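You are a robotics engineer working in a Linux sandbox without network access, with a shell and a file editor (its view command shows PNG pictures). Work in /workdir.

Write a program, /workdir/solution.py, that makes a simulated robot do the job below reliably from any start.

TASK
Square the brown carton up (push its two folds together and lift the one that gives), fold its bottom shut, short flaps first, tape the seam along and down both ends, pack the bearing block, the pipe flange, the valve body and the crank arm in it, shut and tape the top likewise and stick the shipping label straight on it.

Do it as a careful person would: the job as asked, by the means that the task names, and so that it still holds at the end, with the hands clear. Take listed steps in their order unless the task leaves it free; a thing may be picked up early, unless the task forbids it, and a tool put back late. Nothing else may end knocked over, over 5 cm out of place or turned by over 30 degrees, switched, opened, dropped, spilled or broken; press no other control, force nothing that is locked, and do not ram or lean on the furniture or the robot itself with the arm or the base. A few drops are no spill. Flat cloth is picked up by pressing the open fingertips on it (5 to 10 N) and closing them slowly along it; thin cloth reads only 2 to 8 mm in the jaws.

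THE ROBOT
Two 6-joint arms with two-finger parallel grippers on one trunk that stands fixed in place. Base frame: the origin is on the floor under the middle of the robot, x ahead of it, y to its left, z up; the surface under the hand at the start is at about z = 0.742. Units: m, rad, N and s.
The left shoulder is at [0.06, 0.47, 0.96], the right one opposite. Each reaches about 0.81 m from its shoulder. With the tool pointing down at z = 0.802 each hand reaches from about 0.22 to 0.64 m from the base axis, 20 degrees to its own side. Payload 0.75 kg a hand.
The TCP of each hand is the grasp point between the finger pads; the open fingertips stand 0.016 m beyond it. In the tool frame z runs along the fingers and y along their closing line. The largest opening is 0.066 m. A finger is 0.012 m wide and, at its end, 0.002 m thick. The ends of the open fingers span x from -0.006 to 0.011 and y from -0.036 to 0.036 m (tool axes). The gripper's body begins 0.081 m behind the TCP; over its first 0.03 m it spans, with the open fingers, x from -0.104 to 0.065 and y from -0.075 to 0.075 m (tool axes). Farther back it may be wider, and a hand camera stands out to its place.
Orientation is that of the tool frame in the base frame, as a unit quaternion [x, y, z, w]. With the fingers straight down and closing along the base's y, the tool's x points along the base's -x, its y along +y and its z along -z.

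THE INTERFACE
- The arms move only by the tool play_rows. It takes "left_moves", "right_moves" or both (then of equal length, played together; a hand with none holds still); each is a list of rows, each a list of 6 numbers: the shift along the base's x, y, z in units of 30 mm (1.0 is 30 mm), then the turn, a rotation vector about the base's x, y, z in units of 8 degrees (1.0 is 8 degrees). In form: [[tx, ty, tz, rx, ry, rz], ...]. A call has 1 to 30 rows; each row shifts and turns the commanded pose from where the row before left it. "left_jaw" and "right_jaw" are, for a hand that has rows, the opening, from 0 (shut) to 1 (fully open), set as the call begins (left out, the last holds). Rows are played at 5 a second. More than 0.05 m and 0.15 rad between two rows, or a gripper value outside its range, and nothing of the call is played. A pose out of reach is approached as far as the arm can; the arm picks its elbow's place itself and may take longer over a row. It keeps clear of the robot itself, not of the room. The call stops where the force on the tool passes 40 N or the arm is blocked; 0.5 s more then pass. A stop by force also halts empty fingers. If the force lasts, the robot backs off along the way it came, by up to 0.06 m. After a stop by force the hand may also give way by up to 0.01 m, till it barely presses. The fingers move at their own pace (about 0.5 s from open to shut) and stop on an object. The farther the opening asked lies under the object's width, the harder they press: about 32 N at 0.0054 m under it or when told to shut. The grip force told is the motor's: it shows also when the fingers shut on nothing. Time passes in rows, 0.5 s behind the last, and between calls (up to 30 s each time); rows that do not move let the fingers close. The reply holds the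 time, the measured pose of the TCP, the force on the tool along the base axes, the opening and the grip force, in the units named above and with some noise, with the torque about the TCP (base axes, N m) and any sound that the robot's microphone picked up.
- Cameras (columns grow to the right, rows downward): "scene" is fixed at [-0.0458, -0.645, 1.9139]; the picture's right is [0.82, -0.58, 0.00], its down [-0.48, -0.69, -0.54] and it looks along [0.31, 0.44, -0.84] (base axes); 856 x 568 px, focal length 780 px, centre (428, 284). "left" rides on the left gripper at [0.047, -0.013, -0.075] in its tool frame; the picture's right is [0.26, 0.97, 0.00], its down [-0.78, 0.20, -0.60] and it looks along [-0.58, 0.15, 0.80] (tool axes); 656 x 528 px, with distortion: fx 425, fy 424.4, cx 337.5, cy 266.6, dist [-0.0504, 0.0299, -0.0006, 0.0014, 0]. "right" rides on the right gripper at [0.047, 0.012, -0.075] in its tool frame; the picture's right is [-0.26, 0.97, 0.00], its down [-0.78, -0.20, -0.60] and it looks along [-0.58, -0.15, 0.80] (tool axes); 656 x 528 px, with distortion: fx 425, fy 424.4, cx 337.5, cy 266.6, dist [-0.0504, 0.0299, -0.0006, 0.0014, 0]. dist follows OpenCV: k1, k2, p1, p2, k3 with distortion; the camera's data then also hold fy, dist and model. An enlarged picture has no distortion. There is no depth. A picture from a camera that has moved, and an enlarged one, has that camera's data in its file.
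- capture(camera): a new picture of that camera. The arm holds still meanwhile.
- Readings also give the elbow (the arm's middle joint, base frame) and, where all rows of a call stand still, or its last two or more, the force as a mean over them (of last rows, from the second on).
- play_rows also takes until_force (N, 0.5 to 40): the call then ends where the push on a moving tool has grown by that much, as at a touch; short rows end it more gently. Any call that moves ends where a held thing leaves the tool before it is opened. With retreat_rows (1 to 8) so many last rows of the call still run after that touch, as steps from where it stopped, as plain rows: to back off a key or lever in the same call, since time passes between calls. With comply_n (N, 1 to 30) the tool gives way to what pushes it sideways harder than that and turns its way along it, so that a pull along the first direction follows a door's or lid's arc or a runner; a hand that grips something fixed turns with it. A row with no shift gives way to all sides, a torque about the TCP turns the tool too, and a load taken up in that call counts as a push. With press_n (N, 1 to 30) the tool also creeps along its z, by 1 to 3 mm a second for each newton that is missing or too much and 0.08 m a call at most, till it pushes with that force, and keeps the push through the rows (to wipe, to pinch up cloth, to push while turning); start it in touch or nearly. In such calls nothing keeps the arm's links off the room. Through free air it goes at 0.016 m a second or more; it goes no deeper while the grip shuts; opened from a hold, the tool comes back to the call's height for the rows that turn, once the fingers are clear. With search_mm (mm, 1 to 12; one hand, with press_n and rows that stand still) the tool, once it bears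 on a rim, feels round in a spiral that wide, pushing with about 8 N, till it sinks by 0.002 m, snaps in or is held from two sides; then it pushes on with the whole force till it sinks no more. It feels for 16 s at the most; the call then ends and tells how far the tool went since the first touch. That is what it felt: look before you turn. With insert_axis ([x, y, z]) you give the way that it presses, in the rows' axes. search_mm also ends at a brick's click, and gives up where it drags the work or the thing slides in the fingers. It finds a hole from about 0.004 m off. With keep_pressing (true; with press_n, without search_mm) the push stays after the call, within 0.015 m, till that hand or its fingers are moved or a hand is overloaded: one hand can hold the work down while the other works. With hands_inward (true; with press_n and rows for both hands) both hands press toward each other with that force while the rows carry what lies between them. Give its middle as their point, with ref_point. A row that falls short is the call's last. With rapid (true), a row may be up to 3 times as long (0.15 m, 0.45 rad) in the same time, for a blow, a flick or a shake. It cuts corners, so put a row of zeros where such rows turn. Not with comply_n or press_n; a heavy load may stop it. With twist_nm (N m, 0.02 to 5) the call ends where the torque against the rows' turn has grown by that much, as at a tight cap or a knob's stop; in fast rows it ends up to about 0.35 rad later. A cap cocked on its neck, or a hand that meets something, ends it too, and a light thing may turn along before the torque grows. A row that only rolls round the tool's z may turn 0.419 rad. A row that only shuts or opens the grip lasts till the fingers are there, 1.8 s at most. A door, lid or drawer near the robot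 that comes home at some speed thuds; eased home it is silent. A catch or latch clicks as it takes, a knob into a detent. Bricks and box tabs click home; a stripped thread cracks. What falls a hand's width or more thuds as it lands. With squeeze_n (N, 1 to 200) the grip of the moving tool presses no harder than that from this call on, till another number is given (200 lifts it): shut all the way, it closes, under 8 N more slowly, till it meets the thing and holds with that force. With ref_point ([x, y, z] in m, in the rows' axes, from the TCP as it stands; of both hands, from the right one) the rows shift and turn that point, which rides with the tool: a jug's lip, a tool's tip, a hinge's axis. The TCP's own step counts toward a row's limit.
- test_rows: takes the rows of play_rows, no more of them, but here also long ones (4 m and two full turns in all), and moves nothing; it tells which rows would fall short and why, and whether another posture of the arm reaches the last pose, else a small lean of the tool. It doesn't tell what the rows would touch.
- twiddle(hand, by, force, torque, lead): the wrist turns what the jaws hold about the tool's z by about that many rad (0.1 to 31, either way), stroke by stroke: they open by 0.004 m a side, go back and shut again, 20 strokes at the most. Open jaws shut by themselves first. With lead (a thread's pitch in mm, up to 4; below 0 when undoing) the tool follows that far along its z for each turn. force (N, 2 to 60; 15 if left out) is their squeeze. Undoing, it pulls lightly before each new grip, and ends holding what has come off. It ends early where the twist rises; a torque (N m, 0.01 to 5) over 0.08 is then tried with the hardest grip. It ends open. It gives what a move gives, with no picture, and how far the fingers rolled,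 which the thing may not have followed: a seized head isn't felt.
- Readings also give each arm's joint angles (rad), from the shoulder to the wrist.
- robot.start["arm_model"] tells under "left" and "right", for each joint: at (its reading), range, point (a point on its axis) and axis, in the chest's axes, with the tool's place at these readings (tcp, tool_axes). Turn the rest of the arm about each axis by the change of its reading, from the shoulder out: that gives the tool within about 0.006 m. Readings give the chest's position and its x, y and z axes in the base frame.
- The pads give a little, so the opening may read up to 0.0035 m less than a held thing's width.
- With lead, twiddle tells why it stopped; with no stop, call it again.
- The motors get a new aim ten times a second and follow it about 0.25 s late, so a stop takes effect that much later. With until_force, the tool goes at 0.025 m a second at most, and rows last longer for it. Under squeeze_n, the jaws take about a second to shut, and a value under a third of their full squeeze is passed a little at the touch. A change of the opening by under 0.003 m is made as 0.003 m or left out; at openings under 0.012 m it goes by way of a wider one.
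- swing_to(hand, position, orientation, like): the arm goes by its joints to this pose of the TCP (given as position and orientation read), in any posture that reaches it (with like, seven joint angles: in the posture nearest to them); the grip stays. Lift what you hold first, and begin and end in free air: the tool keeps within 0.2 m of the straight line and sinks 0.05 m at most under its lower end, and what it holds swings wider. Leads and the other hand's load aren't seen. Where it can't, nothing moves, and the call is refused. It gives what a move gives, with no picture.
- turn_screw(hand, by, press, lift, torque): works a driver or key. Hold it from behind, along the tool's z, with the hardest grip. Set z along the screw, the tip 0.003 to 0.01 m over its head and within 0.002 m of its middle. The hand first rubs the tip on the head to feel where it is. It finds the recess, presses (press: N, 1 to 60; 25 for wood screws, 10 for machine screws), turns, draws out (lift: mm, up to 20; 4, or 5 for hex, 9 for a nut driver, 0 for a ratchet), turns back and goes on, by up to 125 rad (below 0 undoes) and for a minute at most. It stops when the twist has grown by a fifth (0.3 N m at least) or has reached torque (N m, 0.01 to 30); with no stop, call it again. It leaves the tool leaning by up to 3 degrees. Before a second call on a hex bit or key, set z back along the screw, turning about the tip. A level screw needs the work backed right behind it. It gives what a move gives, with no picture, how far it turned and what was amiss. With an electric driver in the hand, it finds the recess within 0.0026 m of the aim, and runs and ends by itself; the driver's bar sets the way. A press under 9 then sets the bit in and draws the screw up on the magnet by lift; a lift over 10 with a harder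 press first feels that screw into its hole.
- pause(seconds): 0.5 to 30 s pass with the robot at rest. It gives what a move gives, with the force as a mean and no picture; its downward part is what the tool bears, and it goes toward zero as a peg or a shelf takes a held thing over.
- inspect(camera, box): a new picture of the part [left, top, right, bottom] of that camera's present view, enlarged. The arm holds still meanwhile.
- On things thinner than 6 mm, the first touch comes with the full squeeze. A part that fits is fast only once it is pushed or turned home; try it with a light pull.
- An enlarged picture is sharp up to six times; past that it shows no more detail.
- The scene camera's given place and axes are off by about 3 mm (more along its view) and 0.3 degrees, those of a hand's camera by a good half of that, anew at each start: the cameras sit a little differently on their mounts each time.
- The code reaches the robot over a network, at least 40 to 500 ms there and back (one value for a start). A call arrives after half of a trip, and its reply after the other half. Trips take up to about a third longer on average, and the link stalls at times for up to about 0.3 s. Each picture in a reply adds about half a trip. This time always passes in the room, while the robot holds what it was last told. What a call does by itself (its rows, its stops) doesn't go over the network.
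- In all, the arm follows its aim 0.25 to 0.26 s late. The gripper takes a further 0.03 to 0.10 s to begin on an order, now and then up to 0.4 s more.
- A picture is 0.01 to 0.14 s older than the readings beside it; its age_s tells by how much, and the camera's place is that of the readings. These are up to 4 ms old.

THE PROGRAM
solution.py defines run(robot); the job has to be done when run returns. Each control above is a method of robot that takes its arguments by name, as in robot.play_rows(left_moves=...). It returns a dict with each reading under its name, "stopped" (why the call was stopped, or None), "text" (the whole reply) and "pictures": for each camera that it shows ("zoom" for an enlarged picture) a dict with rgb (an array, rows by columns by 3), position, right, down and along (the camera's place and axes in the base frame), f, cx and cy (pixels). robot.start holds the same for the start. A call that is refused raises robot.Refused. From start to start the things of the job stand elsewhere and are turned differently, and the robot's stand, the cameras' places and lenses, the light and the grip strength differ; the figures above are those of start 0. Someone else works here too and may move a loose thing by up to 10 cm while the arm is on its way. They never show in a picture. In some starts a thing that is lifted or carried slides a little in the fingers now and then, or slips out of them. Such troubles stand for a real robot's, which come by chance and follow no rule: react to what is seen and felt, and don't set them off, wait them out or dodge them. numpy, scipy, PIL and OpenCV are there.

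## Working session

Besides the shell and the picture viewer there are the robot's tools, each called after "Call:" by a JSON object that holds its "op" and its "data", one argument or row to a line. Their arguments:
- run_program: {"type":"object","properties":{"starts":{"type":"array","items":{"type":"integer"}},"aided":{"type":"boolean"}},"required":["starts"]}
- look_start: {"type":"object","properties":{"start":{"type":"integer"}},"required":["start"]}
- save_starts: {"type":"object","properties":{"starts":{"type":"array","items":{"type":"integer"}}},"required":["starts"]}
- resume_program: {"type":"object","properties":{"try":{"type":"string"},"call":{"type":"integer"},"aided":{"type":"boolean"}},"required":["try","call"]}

Start 0 reads:
t: 0.0
left_position: [0.3267, 0.1356, 1.0361]
left_orientation: [0.001, 1.0, 0.008, -0.007]
left_contact_force: [-0.6, 0.2, 0.0]
left_torque: [-0.02, -0.01, -0.01]
left_grip_width: 0.0659
left_grasp_force: 0.1
left_joint angles: [0.897, 0.251, 0.0, 1.319, 0.0, 1.592, 0.894]
left_elbow: [0.1421, 0.3669, 1.236]
right_position: [0.3749, -0.1829, 0.9821]
right_orientation: [-0.003, 1.0, -0.007, -0.008]
right_contact_force: [-1.0, 0.3, -0.1]
right_torque: [-0.01, 0.02, 0.02]
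right_grip_width: 0.0659
right_grasp_force: 0.0
right_joint angles: [0.74, 0.26, 0.0, 1.487, 0.0, 1.415, 0.733]
right_elbow: [0.1598, -0.3792, 1.235]
chest position: [-0.0, 0.0, 0.96]
chest axes: [[1.0, 0.0, 0.0], [0.0, 1.0, 0.0], [0.0, 0.0, 1.0]]
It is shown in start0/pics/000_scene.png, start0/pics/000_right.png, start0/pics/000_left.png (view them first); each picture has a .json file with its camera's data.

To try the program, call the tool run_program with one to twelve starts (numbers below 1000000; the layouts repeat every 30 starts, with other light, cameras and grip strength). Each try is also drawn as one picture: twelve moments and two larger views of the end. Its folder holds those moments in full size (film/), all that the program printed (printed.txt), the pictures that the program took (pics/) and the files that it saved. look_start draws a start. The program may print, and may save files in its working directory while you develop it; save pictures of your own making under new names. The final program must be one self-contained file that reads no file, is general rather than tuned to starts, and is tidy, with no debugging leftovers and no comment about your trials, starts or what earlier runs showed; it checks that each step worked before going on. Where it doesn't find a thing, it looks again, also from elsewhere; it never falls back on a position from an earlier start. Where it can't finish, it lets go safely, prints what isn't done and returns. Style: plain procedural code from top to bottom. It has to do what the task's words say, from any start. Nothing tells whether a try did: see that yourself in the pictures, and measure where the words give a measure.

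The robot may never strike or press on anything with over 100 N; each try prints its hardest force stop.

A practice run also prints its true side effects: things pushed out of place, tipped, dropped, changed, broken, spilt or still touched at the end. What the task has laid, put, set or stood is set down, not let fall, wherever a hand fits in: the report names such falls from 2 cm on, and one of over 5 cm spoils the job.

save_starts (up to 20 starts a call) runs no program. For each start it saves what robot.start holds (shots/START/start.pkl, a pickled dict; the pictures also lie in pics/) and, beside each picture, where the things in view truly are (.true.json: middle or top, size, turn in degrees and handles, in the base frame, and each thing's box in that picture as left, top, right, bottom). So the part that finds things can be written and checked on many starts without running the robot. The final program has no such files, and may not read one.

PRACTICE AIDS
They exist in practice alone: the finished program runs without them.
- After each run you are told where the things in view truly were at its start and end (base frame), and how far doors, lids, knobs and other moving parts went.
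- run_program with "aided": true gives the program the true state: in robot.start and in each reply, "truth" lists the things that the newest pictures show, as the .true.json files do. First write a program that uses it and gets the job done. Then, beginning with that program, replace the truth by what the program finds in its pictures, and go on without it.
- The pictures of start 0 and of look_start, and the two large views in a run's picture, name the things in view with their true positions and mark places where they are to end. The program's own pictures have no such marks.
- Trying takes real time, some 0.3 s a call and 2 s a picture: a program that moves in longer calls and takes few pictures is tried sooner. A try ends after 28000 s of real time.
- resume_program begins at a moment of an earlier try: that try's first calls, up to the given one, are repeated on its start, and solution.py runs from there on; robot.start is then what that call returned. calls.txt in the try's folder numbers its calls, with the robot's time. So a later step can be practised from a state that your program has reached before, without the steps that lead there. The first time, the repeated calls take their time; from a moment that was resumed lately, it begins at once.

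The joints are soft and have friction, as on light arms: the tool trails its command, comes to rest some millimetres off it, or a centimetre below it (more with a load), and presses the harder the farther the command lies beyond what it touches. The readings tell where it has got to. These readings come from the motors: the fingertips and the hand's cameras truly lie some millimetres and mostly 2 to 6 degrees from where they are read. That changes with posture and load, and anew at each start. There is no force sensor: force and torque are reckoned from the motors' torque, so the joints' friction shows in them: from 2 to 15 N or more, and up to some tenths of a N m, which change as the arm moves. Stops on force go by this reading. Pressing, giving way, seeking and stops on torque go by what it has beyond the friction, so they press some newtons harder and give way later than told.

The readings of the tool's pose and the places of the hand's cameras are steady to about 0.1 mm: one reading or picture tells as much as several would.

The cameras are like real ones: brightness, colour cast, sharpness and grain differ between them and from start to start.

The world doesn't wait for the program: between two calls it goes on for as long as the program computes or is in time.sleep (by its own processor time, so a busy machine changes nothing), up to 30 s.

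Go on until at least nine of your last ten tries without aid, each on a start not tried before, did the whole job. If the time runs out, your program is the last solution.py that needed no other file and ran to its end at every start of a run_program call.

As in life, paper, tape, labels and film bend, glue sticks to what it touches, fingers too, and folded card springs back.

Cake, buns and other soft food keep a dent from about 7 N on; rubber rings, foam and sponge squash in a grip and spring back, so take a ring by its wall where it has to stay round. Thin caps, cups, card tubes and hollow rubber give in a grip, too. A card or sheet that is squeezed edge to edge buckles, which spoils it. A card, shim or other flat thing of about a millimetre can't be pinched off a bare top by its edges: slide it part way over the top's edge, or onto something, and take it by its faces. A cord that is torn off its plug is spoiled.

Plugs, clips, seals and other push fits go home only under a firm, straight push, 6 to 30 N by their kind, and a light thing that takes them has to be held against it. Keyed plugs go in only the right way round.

```bash
cd /workdir; ls -laR . | head -50; nproc; free -g; python3 -V
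```

```text
.:
total 16
drwxr-xr-x  4 agent agent 4096 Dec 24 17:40 .
drwxr-xr-x 22 root  root  4096 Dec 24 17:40 ..
drwxr-xr-x  2 agent agent 4096 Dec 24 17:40 pics
drwxr-xr-x  3 agent agent 4096 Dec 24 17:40 start0

./pics:
total 8
drwxr-xr-x 2 agent agent 4096 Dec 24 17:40 .
drwxr-xr-x 4 agent agent 4096 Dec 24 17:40 ..

./start0:
total 12
drwxr-xr-x 3 agent agent 4096 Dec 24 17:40 .
drwxr-xr-x 4 agent agent 4096 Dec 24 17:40 ..
drwxr-xr-x 2 agent agent 4096 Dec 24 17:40 pics

./start0/pics:
total 1448
drwxr-xr-x 2 agent agent   4096 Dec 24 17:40 .
drwxr-xr-x 3 agent agent   4096 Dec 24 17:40 ..
-rw-r--r-- 1 agent agent    275 Jan  1  1970 000_left.json
-rw-r--r-- 1 agent agent 449186 Jan  1  1970 000_left.png
-rw-r--r-- 1 agent agent    277 Jan  1  1970 000_right.json
-rw-r--r-- 1 agent agent 394869 Jan  1  1970 000_right.png
-rw-r--r-- 1 agent agent    197 Jan  1  1970 000_scene.json
-rw-r--r-- 1 agent agent 610486 Jan  1  1970 000_scene.png
2
               total        used        free      shared  buff/cache   available
Mem:               3           0           3           0           0           3
Swap:              0           0           0
Python 3.13.15
```

View /workdir/start0/pics/000_scene.png

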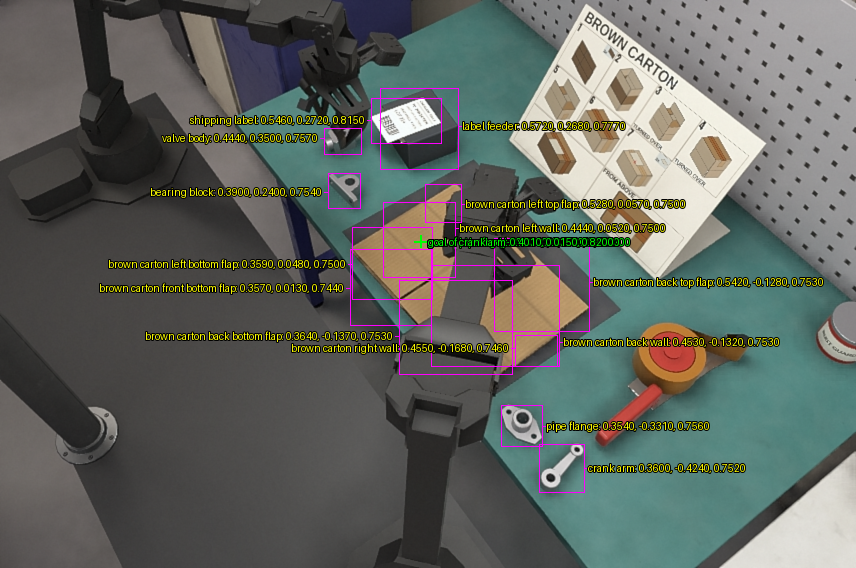

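View /workdir/start0/pics/000_right.png

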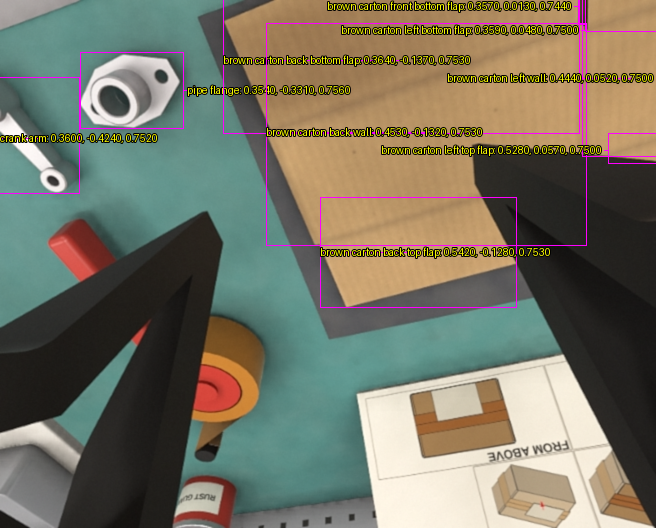

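View /workdir/start0/pics/000_left.png

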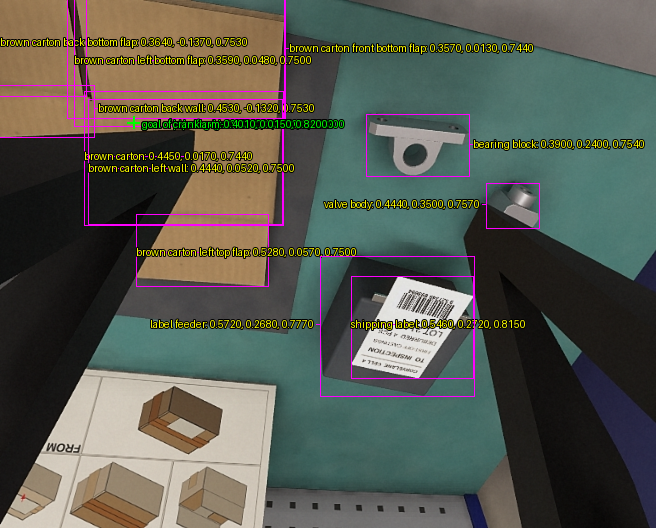

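Call:
{"op": "save_starts", "data": {
  "starts": [0,1,2,3,4,5,6,7,8,9,10,11,12,13,14,15,16,17,18,19]
}}

```text
shots/0: start.pkl, pics/000_scene.true.json, pics/000_right.true.json, pics/000_left.true.json
shots/1: start.pkl, pics/000_scene.true.json, pics/000_right.true.json, pics/000_left.true.json
shots/2: start.pkl, pics/000_scene.true.json, pics/000_right.true.json, pics/000_left.true.json
shots/3: start.pkl, pics/000_scene.true.json, pics/000_right.true.json, pics/000_left.true.json
shots/4: start.pkl, pics/000_scene.true.json, pics/000_right.true.json, pics/000_left.true.json
shots/5: start.pkl, pics/000_scene.true.json, pics/000_right.true.json, pics/000_left.true.json
shots/6: start.pkl, pics/000_scene.true.json, pics/000_right.true.json, pics/000_left.true.json
shots/7: start.pkl, pics/000_scene.true.json, pics/000_right.true.json, pics/000_left.true.json
shots/8: start.pkl, pics/000_scene.true.json, pics/000_right.true.json, pics/000_left.true.json
shots/9: start.pkl, pics/000_scene.true.json, pics/000_right.true.json, pics/000_left.true.json
shots/10: start.pkl, pics/000_scene.true.json, pics/000_right.true.json, pics/000_left.true.json
shots/11: start.pkl, pics/000_scene.true.json, pics/000_right.true.json, pics/000_left.true.json
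shots/12: start.pkl, pics/000_scene.true.json, pics/000_right.true.json, pics/000_left.true.json
shots/13: start.pkl, pics/000_scene.true.json, pics/000_right.true.json, pics/000_left.true.json
shots/14: start.pkl, pics/000_scene.true.json, pics/000_right.true.json, pics/000_left.true.json
shots/15: start.pkl, pics/000_scene.true.json, pics/000_right.true.json, pics/000_left.true.json
shots/16: start.pkl, pics/000_scene.true.json, pics/000_right.true.json, pics/000_left.true.json
shots/17: start.pkl, pics/000_scene.true.json, pics/000_right.true.json, pics/000_left.true.json
shots/18: start.pkl, pics/000_scene.true.json, pics/000_right.true.json, pics/000_left.true.json
shots/19: start.pkl, pics/000_scene.true.json, pics/000_right.true.json, pics/000_left.true.json
```

```bash
cd /workdir; cat start0/pics/*.json; pip list 2>/dev/null
```

```text
{"position": [0.2799, 0.1212, 1.11], "right": [-0.2532, 0.9672, 0.0196], "down": [0.7842, 0.1934, 0.5897], "along": [0.5666, 0.1646, -0.8074], "f": 425.0, "cx": 337.5, "cy": 266.6, "fy": 424.4, "dist": [-0.0504, 0.0299, -0.0006, 0.0014, 0], "model": "radial", "age_s": 0.045}{"position": [0.3286, -0.1702, 1.058], "right": [0.251, 0.9678, -0.0175], "down": [0.7855, -0.1931, 0.588], "along": [0.5657, -0.1613, -0.8087], "f": 425.0, "cx": 337.5, "cy": 266.6, "fy": 424.4, "dist": [-0.0504, 0.0299, -0.0006, 0.0014, 0], "model": "radial", "age_s": 0.024}{"position": [-0.0458, -0.645, 1.9139], "right": [0.818, -0.5752, 0.0], "down": [-0.4831, -0.6869, -0.543], "along": [0.3123, 0.4441, -0.8398], "f": 780.3, "cx": 428.0, "cy": 284.0, "age_s": 0.046}
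```

```bash
cd /workdir; ls shots/0 shots/0/pics; cat shots/0/pics/000_scene.true.json; python3 -c "
import pickle
d=pickle.load(open('shots/0/start.pkl','rb'))
for k,v in d.items():
    if k=='pictures':
        for c,p in v.items(): print(c,{a:(b if a!='rgb' else b.shape) for a,b in p.items()})
    else: print(k,v)
"
```

```text
shots/0:
pics
start.pkl

shots/0/pics:
000_left.json
000_left.png
000_left.true.json
000_right.json
000_right.png
000_right.true.json
000_scene.json
000_scene.png
000_scene.true.json
{"time_s": 0.0, "things": [{"name": "brown carton", "centre": [0.445, 0.017, 0.744], "size": [0.22, 0.101, 0.004], "yaw": -87.0, "tilt": 0, "foot_top_z": [0.742, 0.745]}, {"name": "bearing block", "centre": [0.39, 0.24, 0.754], "size": [0.084, 0.028, 0.041], "yaw": 95.0, "tilt": 92, "foot_top_z": [0.739, 0.768], "box": [328, 173, 360, 208]}, {"name": "brown carton inside", "top": [0.401, 0.015, 0.82], "size": [0.208, 0.138], "yaw": -87.0}, {"name": "pipe flange", "centre": [0.354, -0.331, 0.756], "size": [0.076, 0.044, 0.032], "yaw": -84.0, "tilt": 0, "foot_top_z": [0.74, 0.772], "box": [501, 405, 542, 446]}, {"name": "valve body", "centre": [0.444, 0.35, 0.757], "size": [0.072, 0.036, 0.034], "yaw": -10.0, "tilt": 0, "foot_top_z": [0.74, 0.774], "box": [324, 128, 361, 154]}, {"name": "crank arm", "centre": [0.36, -0.424, 0.752], "size": [0.09, 0.029, 0.024], "yaw": 10.0, "tilt": 0, "foot_top_z": [0.74, 0.764], "box": [539, 444, 584, 492]}, {"name": "shipping label", "centre": [0.546, 0.272, 0.815], "size": [0.076, 0.114, 0.0], "yaw": -98.0, "tilt": 0, "foot_top_z": [0.814, 0.816], "box": [371, 98, 441, 143]}, {"name": "brown carton back bottom flap", "centre": [0.364, -0.137, 0.753], "handles": [[0.336, -0.174, 0.753]], "moves": "turns", "axis": [0.05, -1.0, 0.0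], "pivot": [0.402, -0.135, 0.753], "now": 0.0, "shut_open": [90.0, 0.0], "box": [399, 280, 512, 374]}, {"name": "brown carton back wall", "centre": [0.453, -0.132, 0.753], "moves": "turns", "axis": [-1.0, -0.05, 0.0], "pivot": [0.459, -0.242, 0.751], "now": 178.0, "shut_open": [90.0, 0.0], "box": [431, 265, 559, 366]}, {"name": "brown carton right wall", "centre": [0.455, -0.168, 0.746], "moves": "turns", "axis": [-1.0, -0.05, 0.0], "pivot": [0.451, -0.092, 0.745], "now": 2.0, "shut_open": [90.0, 0.0], "box": [515, 335, 557, 366]}, {"name": "brown carton back top flap", "centre": [0.542, -0.128, 0.753], "handles": [[0.571, -0.126, 0.753]], "moves": "turns", "axis": [-0.05, 1.0, 0.0], "pivot": [0.504, -0.13, 0.753], "now": 0.0, "shut_open": [90.0, 0.0], "box": [494, 238, 589, 331]}, {"name": "brown carton left bottom flap", "centre": [0.359, 0.048, 0.75], "handles": [[0.33, 0.023, 0.751]], "moves": "turns", "axis": [0.05, -1.0, 0.03], "pivot": [0.397, 0.05, 0.75], "now": 0.0, "shut_open": [90.0, 0.0], "box": [352, 227, 432, 299]}, {"name": "brown carton front bottom flap", "centre": [0.357, 0.013, 0.744], "handles": [[0.325, 0.047, 0.744]], "moves": "turns", "axis": [-0.05, 1.0, 0.0], "pivot": [0.395, 0.015, 0.744], "now": 0.0, "shut_open": [90.0, 0.0], "box": [350, 249, 431, 325]}, {"name": "brown carton left wall", "centre": [0.444, 0.052, 0.75], "moves": "turns", "axis": [-1.0, -0.05, 0.0], "pivot": [0.447, -0.022, 0.751], "now": 2.0, "shut_open": [90.0, 0.0], "box": [383, 202, 455, 277]}, {"name": "brown carton left top flap", "centre": [0.528, 0.057, 0.75], "handles": [[0.558, 0.058, 0.75]], "moves": "turns", "axis": [-0.05, 1.0, -0.03], "pivot": [0.49, 0.055, 0.75], "now": 0.0, "shut_open": [90.0, 0.0], "box": [425, 184, 461, 222]}, {"name": "label feeder", "centre":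 [0.572, 0.268, 0.777], "size": [0.12, 0.118, 0.075], "yaw": -98.0, "tilt": 0, "foot_top_z": [0.74, 0.815], "box": [380, 88, 458, 169]}]}stopped None
text t: 0.0
left_position: [0.3267, 0.1356, 1.0361]
left_orientation: [0.001, 1.0, 0.008, -0.007]
left_contact_force: [-0.6, 0.2, 0.0]
left_torque: [-0.02, -0.01, -0.01]
left_grip_width: 0.0659
left_grasp_force: 0.1
left_joint angles: [0.897, 0.251, 0.0, 1.319, 0.0, 1.592, 0.894]
left_elbow: [0.1421, 0.3669, 1.236]
right_position: [0.3749, -0.1829, 0.9821]
right_orientation: [-0.003, 1.0, -0.007, -0.008]
right_contact_force: [-1.0, 0.3, -0.1]
right_torque: [-0.01, 0.02, 0.02]
right_grip_width: 0.0659
right_grasp_force: 0.0
right_joint angles: [0.74, 0.26, 0.0, 1.487, 0.0, 1.415, 0.733]
right_elbow: [0.1598, -0.3792, 1.235]
chest position: [-0.0, 0.0, 0.96]
chest axes: [[1.0, 0.0, 0.0], [0.0, 1.0, 0.0], [0.0, 0.0, 1.0]]
t 0.0
left_position [0.3267, 0.1356, 1.0361]
left_orientation [0.001, 1.0, 0.008, -0.007]
left_contact_force [-0.6, 0.2, 0.0]
left_torque [-0.02, -0.01, -0.01]
left_grip_width 0.0659
left_grasp_force 0.1
left_joint angles [0.897, 0.251, 0.0, 1.319, 0.0, 1.592, 0.894]
left_elbow [0.1421, 0.3669, 1.236]
right_position [0.3749, -0.1829, 0.9821]
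right_orientation [-0.003, 1.0, -0.007, -0.008]
right_contact_force [-1.0, 0.3, -0.1]
right_torque [-0.01, 0.02, 0.02]
right_grip_width 0.0659
right_grasp_force 0.0
right_joint angles [0.74, 0.26, 0.0, 1.487, 0.0, 1.415, 0.733]
right_elbow [0.1598, -0.3792, 1.235]
chest position [-0.0, 0.0, 0.96]
chest axes [[1.0, 0.0, 0.0], [0.0, 1.0, 0.0], [0.0, 0.0, 1.0]]
scene {'position': array([-0.0458, -0.645 ,  1.9139]), 'right': array([ 0.818 , -0.5752,  0.    ]), 'down': array([-0.4831, -0.6869, -0.543 ]), 'along': array([ 0.3123,  0.4441, -0.8398]), 'f': 780.3, 'cx': 428.0, 'cy': 284.0, 'age_s': 0.046, 'rgb': (568, 856, 3)}
right {'position': array([ 0.3286, -0.1702,  1.058 ]), 'right': array([ 0.251 ,  0.9678, -0.0175]), 'down': array([ 0.7855, -0.1931,  0.588 ]), 'along': array([ 0.5657, -0.1613, -0.8087]), 'f': 425.0, 'cx': 337.5, 'cy': 266.6, 'fy': 424.4, 'dist': array([-0.0504,  0.0299, -0.0006,  0.0014,  0.    ]), 'model': 'radial', 'age_s': 0.024, 'rgb': (528, 656, 3)}
left {'position': array([0.2799, 0.1212, 1.11  ]), 'right': array([-0.2532,  0.9672,  0.0196]), 'down': array([0.7842, 0.1934, 0.5897]), 'along': array([ 0.5666,  0.1646, -0.8074]), 'f': 425.0, 'cx': 337.5, 'cy': 266.6, 'fy': 424.4, 'dist': array([-0.0504,  0.0299, -0.0006,  0.0014,  0.    ]), 'model': 'radial', 'age_s': 0.045, 'rgb': (528, 656, 3)}
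arm_model {'left': {'at': [0.89692, 0.25098, 0.0, 1.32017, 0.00087, 1.59226, 0.89396], 'range': [[-3.05433, 3.05433], [-1.81514, 1.22173], [0.0, 0.0], [0.03491, 3.10669], [-3.05433, 3.05433], [-1.8326, 2.19911], [-3.05433, 3.05433]], 'point': [[0.06, 0.47, -0.048], [0.06, 0.47, 0.0], [0.06, 0.47, 0.0], [0.1425, 0.3667, 0.2758], [0.2673, 0.2104, 0.2757], [0.3297, 0.1323, 0.2757], [0.3282, 0.134, 0.171]], 'axis': [[0.0, 0.0, -1.0], [0.7815, 0.624, 0.0], [0.0, 0.0, 0.0], [0.7815, 0.624, 0.0], [-0.624, 0.7815, 0.0004], [0.7815, 0.624, -0.0008], [0.0143, -0.0166, 0.9998]], 'slides': [False, False, False, False, False, False, False], 'tcp': [0.3269, 0.1356, 0.076], 'tool_axes': [[-0.9999, 0.0021, 0.0135], [0.0023, 0.9999, 0.0165], [-0.0135, 0.0166, -0.9998]]}, 'right': {'at': [0.73932, 0.26058, 0.0, 1.48667, 0.0, 1.41564, 0.73286], 'range': [[-3.05433, 3.05433], [-1.81514, 1.22173], [0.0, 0.0], [0.03491, 3.10669], [-3.05433, 3.05433], [-1.8326, 2.19911], [-3.05433, 3.05433]], 'point': [[0.06, -0.47, -0.0481], [0.06, -0.47, 0.0], [0.06, -0.47, 0.0], [0.1596, -0.3792, 0.2745], [0.3051, -0.2465, 0.2394], [0.3778, -0.1802, 0.2219], [0.3762, -0.1817, 0.1172]], 'axis': [[0.0, 0.0, 1.0], [-0.6738, 0.7389, 0.0], [0.0, 0.0, 0.0], [-0.6738, 0.7389, 0.0], [0.7274, 0.6634, -0.1755], [-0.6738, 0.7389, 0.0], [-0.0157, -0.0143, -0.9998]], 'slides': [False, False, False, False, False, False, False], 'tcp': [0.3748, -0.183, 0.0222], 'tool_axes': [[-0.9999, -0.0056, 0.015], [-0.0058, 0.9999, -0.0142], [-0.0149, -0.0143, -0.9998]]}}
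```

Call:
{"op": "save_starts", "data": {
  "starts": [20,21,22,23,24,25,26,27,28,29]
}}

```text
shots/20: start.pkl, pics/000_scene.true.json, pics/000_right.true.json, pics/000_left.true.json
shots/21: start.pkl, pics/000_scene.true.json, pics/000_right.true.json, pics/000_left.true.json
shots/22: start.pkl, pics/000_scene.true.json, pics/000_right.true.json, pics/000_left.true.json
shots/23: start.pkl, pics/000_scene.true.json, pics/000_right.true.json, pics/000_left.true.json
shots/24: start.pkl, pics/000_scene.true.json, pics/000_right.true.json, pics/000_left.true.json
shots/25: start.pkl, pics/000_scene.true.json, pics/000_right.true.json, pics/000_left.true.json
shots/26: start.pkl, pics/000_scene.true.json, pics/000_right.true.json, pics/000_left.true.json
shots/27: start.pkl, pics/000_scene.true.json, pics/000_right.true.json, pics/000_left.true.json
shots/28: start.pkl, pics/000_scene.true.json, pics/000_right.true.json, pics/000_left.true.json
shots/29: start.pkl, pics/000_scene.true.json, pics/000_right.true.json, pics/000_left.true.json
```

```bash
cd /workdir; mkdir -p tools; cat > tools/mont.py <<'E'
import sys, numpy as np
from PIL import Image, ImageDraw
def mont(files,out,cols,scale=1.0,crop=None,labels=None):
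    ims=[]
    for i,f in enumerate(files):
        im=Image.open(f).convert('RGB') if isinstance(f,str) else Image.fromarray(f)
        if crop: im=im.crop(crop)
        im=im.resize((int(im.width*scale),int(im.height*scale)),Image.LANCZOS)
        ImageDraw.Draw(im).text((3,3),(labels[i] if labels else (f[-28:] if isinstance(f,str) else str(i))),fill=(255,255,0))
        ims.append(im)
    w=max(i.width for i in ims);h=max(i.height for i in ims)
    rows=(len(ims)+cols-1)//cols
    M=Image.new('RGB',(w*cols,h*rows))
    for i,im in enumerate(ims): M.paste(im,((i%cols)*w,(i//cols)*h))
    M.save(out)
if __name__=='__main__':
    mont(sys.argv[4:],sys.argv[1],int(sys.argv[2]),float(sys.argv[3]))
E
python3 tools/mont.py /tmp/m.png 3 0.65 $(for i in 1 2 3 4 5 6 7 8 9; do echo shots/$i/pics/000_scene.png; done)
python3 - <<'E'
import json
for s in range(30):
    th={}
    for c in ['scene','left','right']:
        for t in json.load(open(f'/workdir/shots/{s}/pics/000_{c}.true.json'))['things']: th[t['name']]=t
    def f(n):
        t=th.get(n)
        if not t: return '-'
        return f"{t.get('centre',t.get('top'))} y{t.get('yaw')}"
    print(s,'C',f('brown carton'),th['brown carton']['size'],th.get('brown carton inside',{}).get('size'),f('brown carton inside'),'LW',th['brown carton left wall']['now'],'feeder',f('label feeder'))
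    if s<30: print('     ',[ (n,f(n),th[n]['size'] if s<3 else '',th[n]['tilt']) for n in th if not n.startswith('brown') and n not in('label feeder',)])
E
```

```text
0 C [0.445, 0.017, 0.744] y-87.0 [0.22, 0.101, 0.004] [0.208, 0.138] [0.401, 0.015, 0.82] y-87.0 LW 2.0 feeder [0.572, 0.268, 0.777] y-98.0
      [('bearing block', '[0.39, 0.24, 0.754] y95.0', [0.084, 0.028, 0.041], 92), ('pipe flange', '[0.354, -0.331, 0.756] y-84.0', [0.076, 0.044, 0.032], 0), ('valve body', '[0.444, 0.35, 0.757] y-10.0', [0.072, 0.036, 0.034], 0), ('crank arm', '[0.36, -0.424, 0.752] y10.0', [0.09, 0.029, 0.024], 0), ('shipping label', '[0.546, 0.272, 0.815] y-98.0', [0.076, 0.114, 0.0], 0)]
1 C [0.473, 0.07, 0.744] y-94.0 [0.22, 0.101, 0.004] [0.208, 0.138] [0.428, 0.073, 0.82] y-94.0 LW 2.0 feeder [0.5, 0.304, 0.777] y-95.0
      [('bearing block', '[0.339, 0.483, 0.754] y-94.0', [0.084, 0.028, 0.041], 92), ('pipe flange', '[0.317, -0.331, 0.756] y78.0', [0.076, 0.044, 0.032], 0), ('valve body', '[0.346, 0.31, 0.757] y95.0', [0.072, 0.036, 0.034], 0), ('crank arm', '[0.289, -0.498, 0.752] y91.0', [0.09, 0.029, 0.024], 0), ('shipping label', '[0.474, 0.306, 0.815] y-95.0', [0.076, 0.114, 0.0], 0)]
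2 C [0.43, 0.025, 0.744] y-90.0 [0.22, 0.101, 0.004] [0.208, 0.138] [0.385, 0.025, 0.82] y-90.0 LW 2.0 feeder [0.476, 0.26, 0.777] y-90.0
      [('bearing block', '[0.435, 0.369, 0.754] y-28.0', [0.084, 0.028, 0.041], 92), ('pipe flange', '[0.273, -0.281, 0.757] y-61.0', [0.076, 0.044, 0.032], 3), ('valve body', '[0.286, 0.367, 0.757] y-24.0', [0.072, 0.036, 0.034], 0), ('crank arm', '[0.311, -0.532, 0.752] y-16.0', [0.09, 0.029, 0.024], 0), ('shipping label', '[0.45, 0.26, 0.815] y-90.0', [0.076, 0.114, 0.0], 0)]
3 C [0.393, -0.025, 0.744] y-77.0 [0.22, 0.101, 0.004] [0.208, 0.138] [0.349, -0.035, 0.82] y-77.0 LW 2.0 feeder [0.475, 0.303, 0.777] y-100.0
      [('bearing block', '[0.323, 0.351, 0.754] y129.0', '', 92), ('pipe flange', '[0.288, -0.272, 0.756] y-89.0', '', 0), ('valve body', '[0.308, 0.479, 0.757] y122.0', '', 0), ('crank arm', '[0.334, -0.504, 0.752] y36.0', '', 0), ('shipping label', '[0.45, 0.308, 0.815] y-100.0', '', 0)]
4 C [0.369, 0.056, 0.744] y-82.0 [0.22, 0.101, 0.004] [0.208, 0.138] [0.325, 0.051, 0.82] y-82.0 LW 2.0 feeder [0.493, 0.312, 0.777] y-69.0
      [('bearing block', '[0.286, 0.263, 0.754] y142.0', '', 92), ('pipe flange', '[0.251, -0.331, 0.756] y-84.0', '', 0), ('valve body', '[0.288, 0.428, 0.757] y72.0', '', 0), ('crank arm', '[0.245, -0.459, 0.752] y70.0', '', 0), ('shipping label', '[0.469, 0.303, 0.815] y-69.0', '', 0)]
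5 C [0.393, 0.111, 0.744] y-86.0 [0.22, 0.101, 0.004] [0.208, 0.138] [0.349, 0.108, 0.82] y-86.0 LW 2.0 feeder [0.427, 0.351, 0.777] y-91.0
      [('bearing block', '[0.299, 0.334, 0.754] y-116.0', '', 92), ('pipe flange', '[0.313, -0.282, 0.756] y-96.0', '', 0), ('valve body', '[0.421, 0.488, 0.757] y-31.0', '', 0), ('crank arm', '[0.322, -0.432, 0.752] y94.0', '', 0), ('shipping label', '[0.401, 0.351, 0.815] y-91.0', '', 0)]Traceback (most recent call last):
  File "<stdin>", line 10, in <module>
KeyError: 'brown carton'
```

View /tmp/m.png

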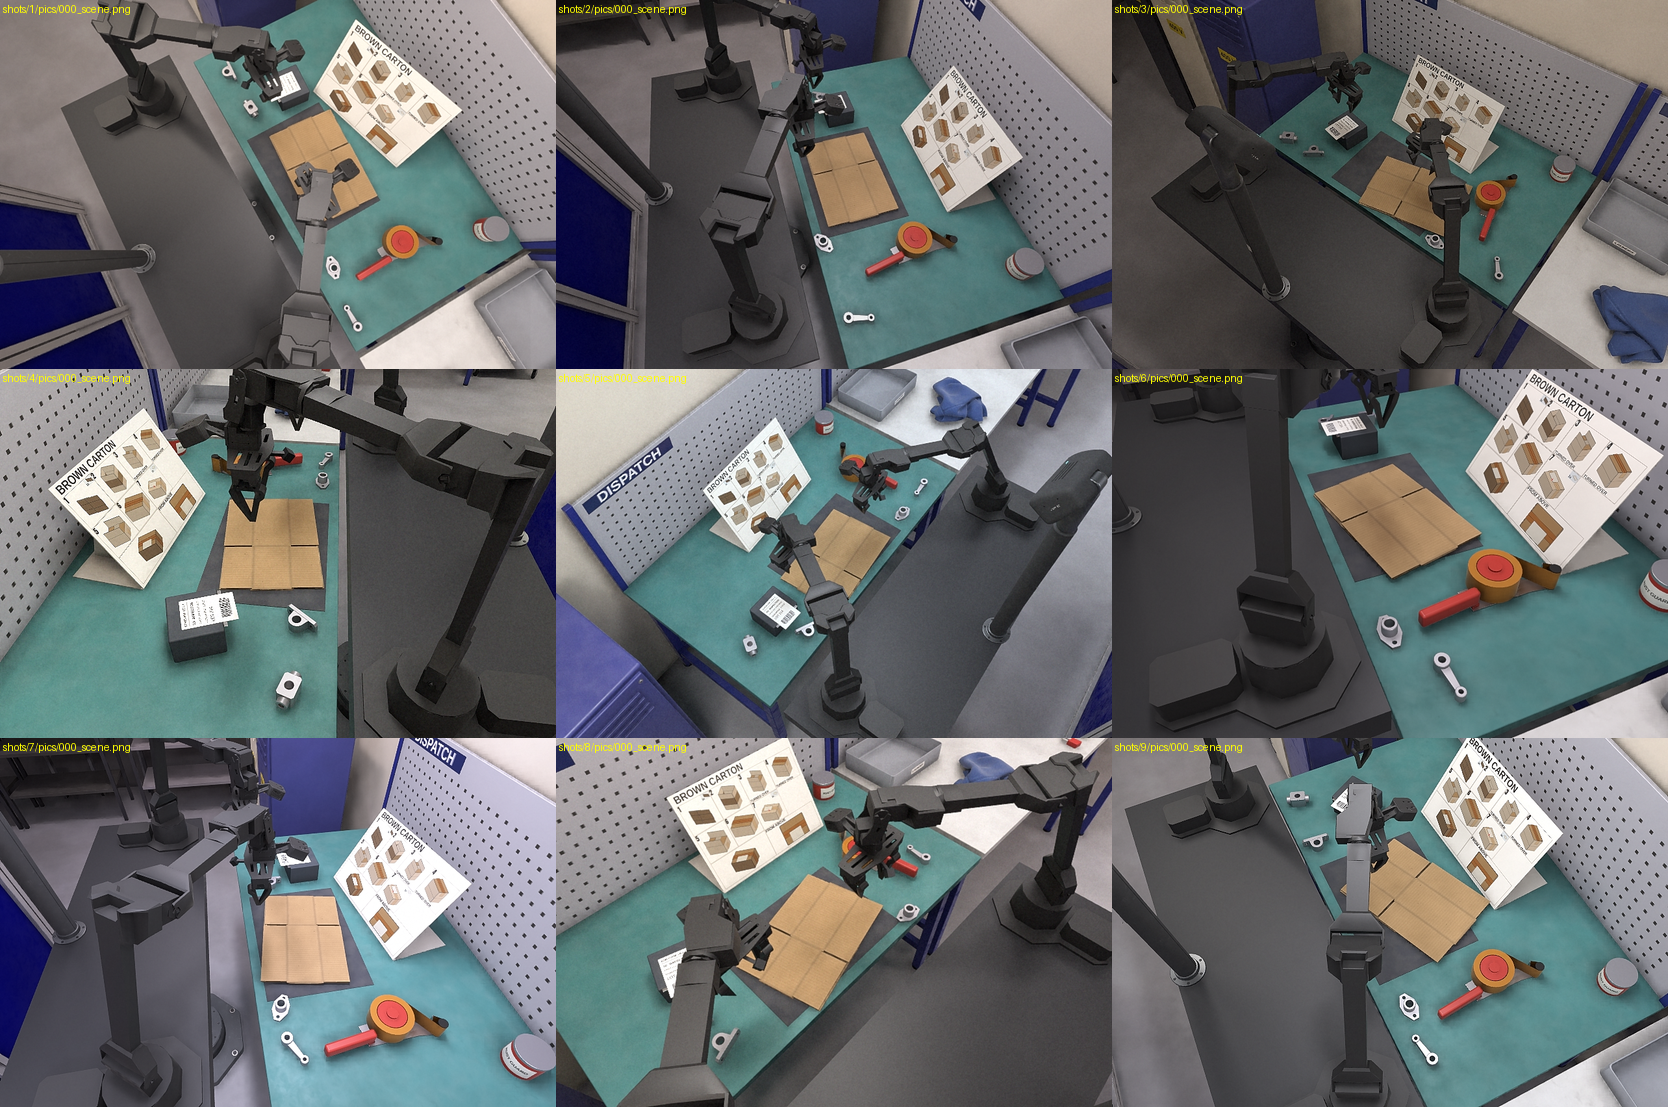

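```bash
cd /workdir; python3 - <<'E'
import json,pickle
names=set()
for s in range(30):
    th={}
    for c in ['scene','left','right']:
        for t in json.load(open(f'/workdir/shots/{s}/pics/000_{c}.true.json'))['things']: th[t['name']]=t
    names|=set(th)
    def f(n):
        t=th.get(n)
        if not t: return '-'
        c=t.get('centre',t.get('top'))
        return f"{c[0]:.3f},{c[1]:.3f}/{t.get('yaw')}"
    d=pickle.load(open(f'shots/{s}/start.pkl','rb'))
    print(s,'C',f('brown carton'),th.get('brown carton',{}).get('size'),th.get('brown carton',{}).get('foot_top_z'),'F',f('label feeder'),'B',f('bearing block'),'V',f('valve body'),'P',f('pipe flange'),'K',f('crank arm'), 'cam',d['pictures']['scene']['position'].round(2),d['pictures']['scene']['f'],d['chest position'])
print(names)
E
cat > solution.py <<'E'
import numpy as np
def run(robot):
    print(robot.start.keys())
    for t in robot.start.get('truth',[]): print(t)
    import cv2
    r=robot.inspect(camera='scene',box=[600,0,856,340])
    r=robot.inspect(camera='scene',box=[620,30,820,170])
    r=robot.inspect(camera='scene',box=[560,100,760,240])
    r=robot.inspect(camera='scene',box=[600,190,800,330])
    r=robot.inspect(camera='scene',box=[450,250,710,420])
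    r=robot.inspect(camera='scene',box=[290,50,440,150])
    r=robot.inspect(camera='scene',box=[290,120,590,340])
    print(r['text'])
    print([m for m in dir(robot)])
E
```

```text
0 C 0.445,0.017/-87.0 [0.22, 0.101, 0.004] [0.742, 0.745] F 0.572,0.268/-98.0 B 0.390,0.240/95.0 V 0.444,0.350/-10.0 P 0.354,-0.331/-84.0 K 0.360,-0.424/10.0 cam [-0.05 -0.64  1.91] 780.3 [-0.0, 0.0, 0.96]
1 C 0.473,0.070/-94.0 [0.22, 0.101, 0.004] [0.742, 0.745] F 0.500,0.304/-95.0 B 0.339,0.483/-94.0 V 0.346,0.310/95.0 P 0.317,-0.331/78.0 K 0.289,-0.498/91.0 cam [ 0.19 -0.19  1.9 ] 508.1 [0.0001, 0.0002, 0.9598]
2 C 0.430,0.025/-90.0 [0.22, 0.101, 0.004] [0.742, 0.745] F 0.476,0.260/-90.0 B 0.435,0.369/-28.0 V 0.286,0.367/-24.0 P 0.273,-0.281/-61.0 K 0.311,-0.532/-16.0 cam [ 0.2  -0.66  1.73] 485.7 [0.0001, -0.0, 0.9599]
3 C 0.393,-0.025/-77.0 [0.22, 0.101, 0.004] [0.742, 0.745] F 0.475,0.303/-100.0 B 0.323,0.351/129.0 V 0.308,0.479/122.0 P 0.288,-0.272/-89.0 K 0.334,-0.504/36.0 cam [-0.52 -0.7   2.33] 780.3 [-0.0002, 0.0002, 0.9598]
4 C 0.369,0.056/-82.0 [0.22, 0.101, 0.004] [0.742, 0.745] F 0.493,0.312/-69.0 B 0.286,0.263/142.0 V 0.288,0.428/72.0 P 0.251,-0.331/-84.0 K 0.245,-0.459/70.0 cam [0.27 0.83 1.47] 626.6 [-0.0, -0.0, 0.9601]
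5 C 0.393,0.111/-86.0 [0.22, 0.101, 0.004] [0.742, 0.745] F 0.427,0.351/-91.0 B 0.299,0.334/-116.0 V 0.421,0.488/-31.0 P 0.313,-0.282/-96.0 K 0.322,-0.432/94.0 cam [-0.18  0.85  2.33] 780.3 [-0.0, 0.0001, 0.9599]
6 C - None None F 0.389,0.256/-91.0 B 0.341,0.403/-120.0 V 0.475,0.383/-3.0 P 0.247,-0.413/89.0 K 0.309,-0.544/-86.0 cam [ 0.07 -0.88  1.44] 685.8 [0.0, -0.0, 0.9599]
7 C 0.488,0.025/-101.0 [0.22, 0.101, 0.004] [0.742, 0.745] F 0.537,0.275/-88.0 B 0.414,0.215/-1.0 V - P 0.358,-0.292/63.0 K 0.371,-0.409/-62.0 cam [ 0.28 -0.7   1.52] 490.8 [0.0002, 0.0, 0.9599]
8 C 0.447,0.015/-75.0 [0.22, 0.101, 0.004] [0.742, 0.745] F 0.611,0.258/-107.0 B 0.400,0.297/110.0 V 0.474,0.313/-98.0 P 0.323,-0.298/79.0 K 0.445,-0.506/-4.0 cam [0.01 0.33 1.64] 600.3 [-0.0, 0.0001, 0.9601]
9 C 0.405,0.058/-66.0 [0.22, 0.101, 0.004] [0.742, 0.745] F 0.422,0.367/-61.0 B 0.249,0.287/-5.0 V 0.260,0.481/-19.0 P 0.269,-0.305/-87.0 K 0.251,-0.424/101.0 cam [ 0.03 -0.67  2.01] 771.2 [-0.0, 0.0001, 0.9602]
10 C 0.451,-0.015/-98.0 [0.22, 0.101, 0.004] [0.742, 0.745] F 0.512,0.290/-102.0 B 0.311,0.298/-55.0 V 0.467,0.424/-148.0 P 0.369,-0.335/-72.0 K 0.383,-0.446/-105.0 cam [-0.34 -0.63  1.77] 780.3 [-0.0, 0.0001, 0.96]
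11 C 0.452,0.031/-83.0 [0.22, 0.101, 0.004] [0.742, 0.745] F 0.501,0.343/-100.0 B 0.321,0.299/-111.0 V 0.310,0.403/-81.0 P 0.295,-0.279/125.0 K 0.292,-0.432/30.0 cam [0.14 0.76 1.48] 673.5 [0.0, 0.0002, 0.9601]
12 C 0.492,-0.002/-101.0 [0.22, 0.101, 0.004] [0.742, 0.745] F 0.492,0.358/-88.0 B 0.325,0.292/-40.0 V 0.323,0.441/88.0 P 0.319,-0.335/-81.0 K 0.354,-0.490/42.0 cam [0.36 0.89 1.44] 599.3 [0.0, 0.0, 0.96]
13 C 0.485,-0.017/-87.0 [0.22, 0.101, 0.004] [0.742, 0.745] F 0.518,0.332/-78.0 B 0.376,0.285/-28.0 V 0.380,0.376/23.0 P 0.339,-0.277/-151.0 K 0.335,-0.408/-86.0 cam [0.03 0.66 1.97] 780.3 [-0.0001, -0.0001, 0.9599]
14 C 0.408,0.046/-95.0 [0.22, 0.101, 0.004] [0.742, 0.745] F 0.476,0.310/-90.0 B 0.412,0.440/77.0 V 0.283,0.247/22.0 P 0.315,-0.280/-94.0 K 0.296,-0.396/85.0 cam [ 0.3  -0.7   1.53] 619.9 [0.0, -0.0001, 0.96]
15 C 0.404,-0.089/-55.0 [0.22, 0.101, 0.004] [0.742, 0.745] F 0.431,0.259/-92.0 B 0.323,0.258/107.0 V - P 0.304,-0.331/169.0 K 0.332,-0.436/93.0 cam [ 0.16 -0.63  1.64] 492.2 [0.0001, 0.0001, 0.9601]
16 C 0.360,0.046/-102.0 [0.22, 0.101, 0.004] [0.742, 0.745] F 0.450,0.298/-86.0 B 0.302,0.283/-49.0 V 0.324,0.410/-42.0 P 0.276,-0.316/-85.0 K 0.260,-0.444/130.0 cam [ 0.01 -0.91  1.06] 780.3 [0.0, 0.0, 0.9599]
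17 C 0.419,0.032/-103.0 [0.22, 0.101, 0.004] [0.742, 0.745] F 0.458,0.318/-79.0 B 0.315,0.334/153.0 V 0.261,0.490/-125.0 P 0.266,-0.299/-24.0 K 0.317,-0.504/-24.0 cam [-0.37  0.9   2.26] 780.3 [-0.0, 0.0001, 0.96]
18 C 0.404,0.036/-79.0 [0.22, 0.101, 0.004] [0.742, 0.745] F 0.456,0.316/-109.0 B 0.285,0.407/-33.0 V 0.253,0.305/-106.0 P 0.232,-0.272/68.0 K 0.270,-0.439/-86.0 cam [ 0.16 -0.81  1.41] 540.8 [-0.0001, 0.0001, 0.96]
19 C 0.430,0.075/-90.0 [0.22, 0.101, 0.004] [0.742, 0.745] F 0.476,0.310/-90.0 B 0.300,0.312/-170.0 V 0.292,0.485/31.0 P 0.315,-0.280/-94.0 K 0.296,-0.436/48.0 cam [0.16 0.9  1.41] 605.5 [0.0001, -0.0001, 0.9599]
20 C 0.418,-0.029/-77.0 [0.22, 0.101, 0.004] [0.742, 0.745] F 0.564,0.309/-102.0 B 0.353,0.447/-34.0 V 0.343,0.334/-145.0 P 0.312,-0.287/-103.0 K 0.416,-0.499/175.0 cam [ 0.31 -0.58  1.71] 559.1 [0.0002, -0.0001, 0.96]
21 C 0.503,0.020/-105.0 [0.22, 0.101, 0.004] [0.742, 0.745] F 0.522,0.267/-78.0 B 0.384,0.289/-172.0 V 0.484,0.417/72.0 P 0.362,-0.301/-126.0 K 0.373,-0.415/-101.0 cam [0.16 0.75 1.44] 615.9 [0.0002, -0.0, 0.9599]
22 C 0.415,0.032/-88.0 [0.22, 0.101, 0.004] [0.742, 0.745] F 0.426,0.310/-90.0 B 0.253,0.259/-123.0 V 0.290,0.429/100.0 P 0.241,-0.305/-159.0 K 0.232,-0.454/74.0 cam [-0.26  1.34  1.83] 780.3 [0.0, -0.0001, 0.9599]
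23 C 0.392,0.085/-90.0 [0.22, 0.101, 0.004] [0.742, 0.745] F 0.468,0.324/-101.0 B 0.326,0.352/-139.0 V - P 0.320,-0.349/12.0 K 0.325,-0.440/-29.0 cam [ 0.2  -0.65  1.62] 467.7 [0.0, -0.0001, 0.9601]
24 C 0.430,0.014/-71.0 [0.22, 0.101, 0.004] [0.742, 0.745] F 0.532,0.283/-91.0 B 0.391,0.261/82.0 V 0.382,0.388/70.0 P 0.344,-0.342/-103.0 K 0.331,-0.504/26.0 cam [ 0.04 -1.05  1.73] 709.7 [-0.0003, 0.0, 0.9599]
25 C 0.479,0.001/-112.0 [0.22, 0.101, 0.004] [0.742, 0.745] F 0.606,0.253/-91.0 B 0.445,0.236/96.0 V 0.386,0.436/145.0 P 0.337,-0.276/-30.0 K 0.349,-0.431/-71.0 cam [ 0.13 -0.75  1.52] 527.5 [0.0001, 0.0, 0.96]
26 C 0.427,-0.051/-75.0 [0.22, 0.101, 0.004] [0.742, 0.745] F - B 0.389,0.364/95.0 V 0.291,0.335/54.0 P 0.344,-0.329/-77.0 K 0.331,-0.485/72.0 cam [ 0.18 -0.77  1.56] 512.1 [-0.0001, 0.0001, 0.96]
27 C 0.474,0.079/-81.0 [0.22, 0.101, 0.004] [0.742, 0.745] F 0.538,0.339/-81.0 B 0.392,0.278/165.0 V 0.373,0.424/-136.0 P 0.403,-0.336/-175.0 K 0.518,-0.498/-121.0 cam [-0.12  0.89  1.72] 780.3 [0.0, 0.0001, 0.96]
28 C 0.498,0.044/-88.0 [0.22, 0.101, 0.004] [0.742, 0.745] F 0.570,0.331/-95.0 B 0.404,0.466/-52.0 V 0.386,0.313/-41.0 P 0.354,-0.270/21.0 K 0.401,-0.471/84.0 cam [ 0.19 -0.81  1.46] 582.4 [-0.0, 0.0, 0.96]
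29 C 0.415,0.073/-104.0 [0.22, 0.101, 0.004] [0.742, 0.745] F 0.478,0.302/-94.0 B 0.350,0.312/95.0 V 0.368,0.420/-100.0 P 0.313,-0.284/83.0 K 0.310,-0.409/-141.0 cam [0.09 0.93 1.79] 780.3 [-0.0002, 0.0002, 0.9601]
{'valve body', 'brown carton right top flap', 'brown carton back wall', 'red tape gun', 'brown carton right bottom flap', 'brown carton front bottom flap', 'brown carton right wall', 'brown carton front top flap', 'brown carton left top flap', 'brown carton inside', 'brown carton back bottom flap', 'brown carton', 'crank arm', 'brown carton back top flap', 'bearing block', 'label feeder', 'shipping label', 'pipe flange', 'brown carton left wall', 'leaflet', 'brown carton left bottom flap'}
```

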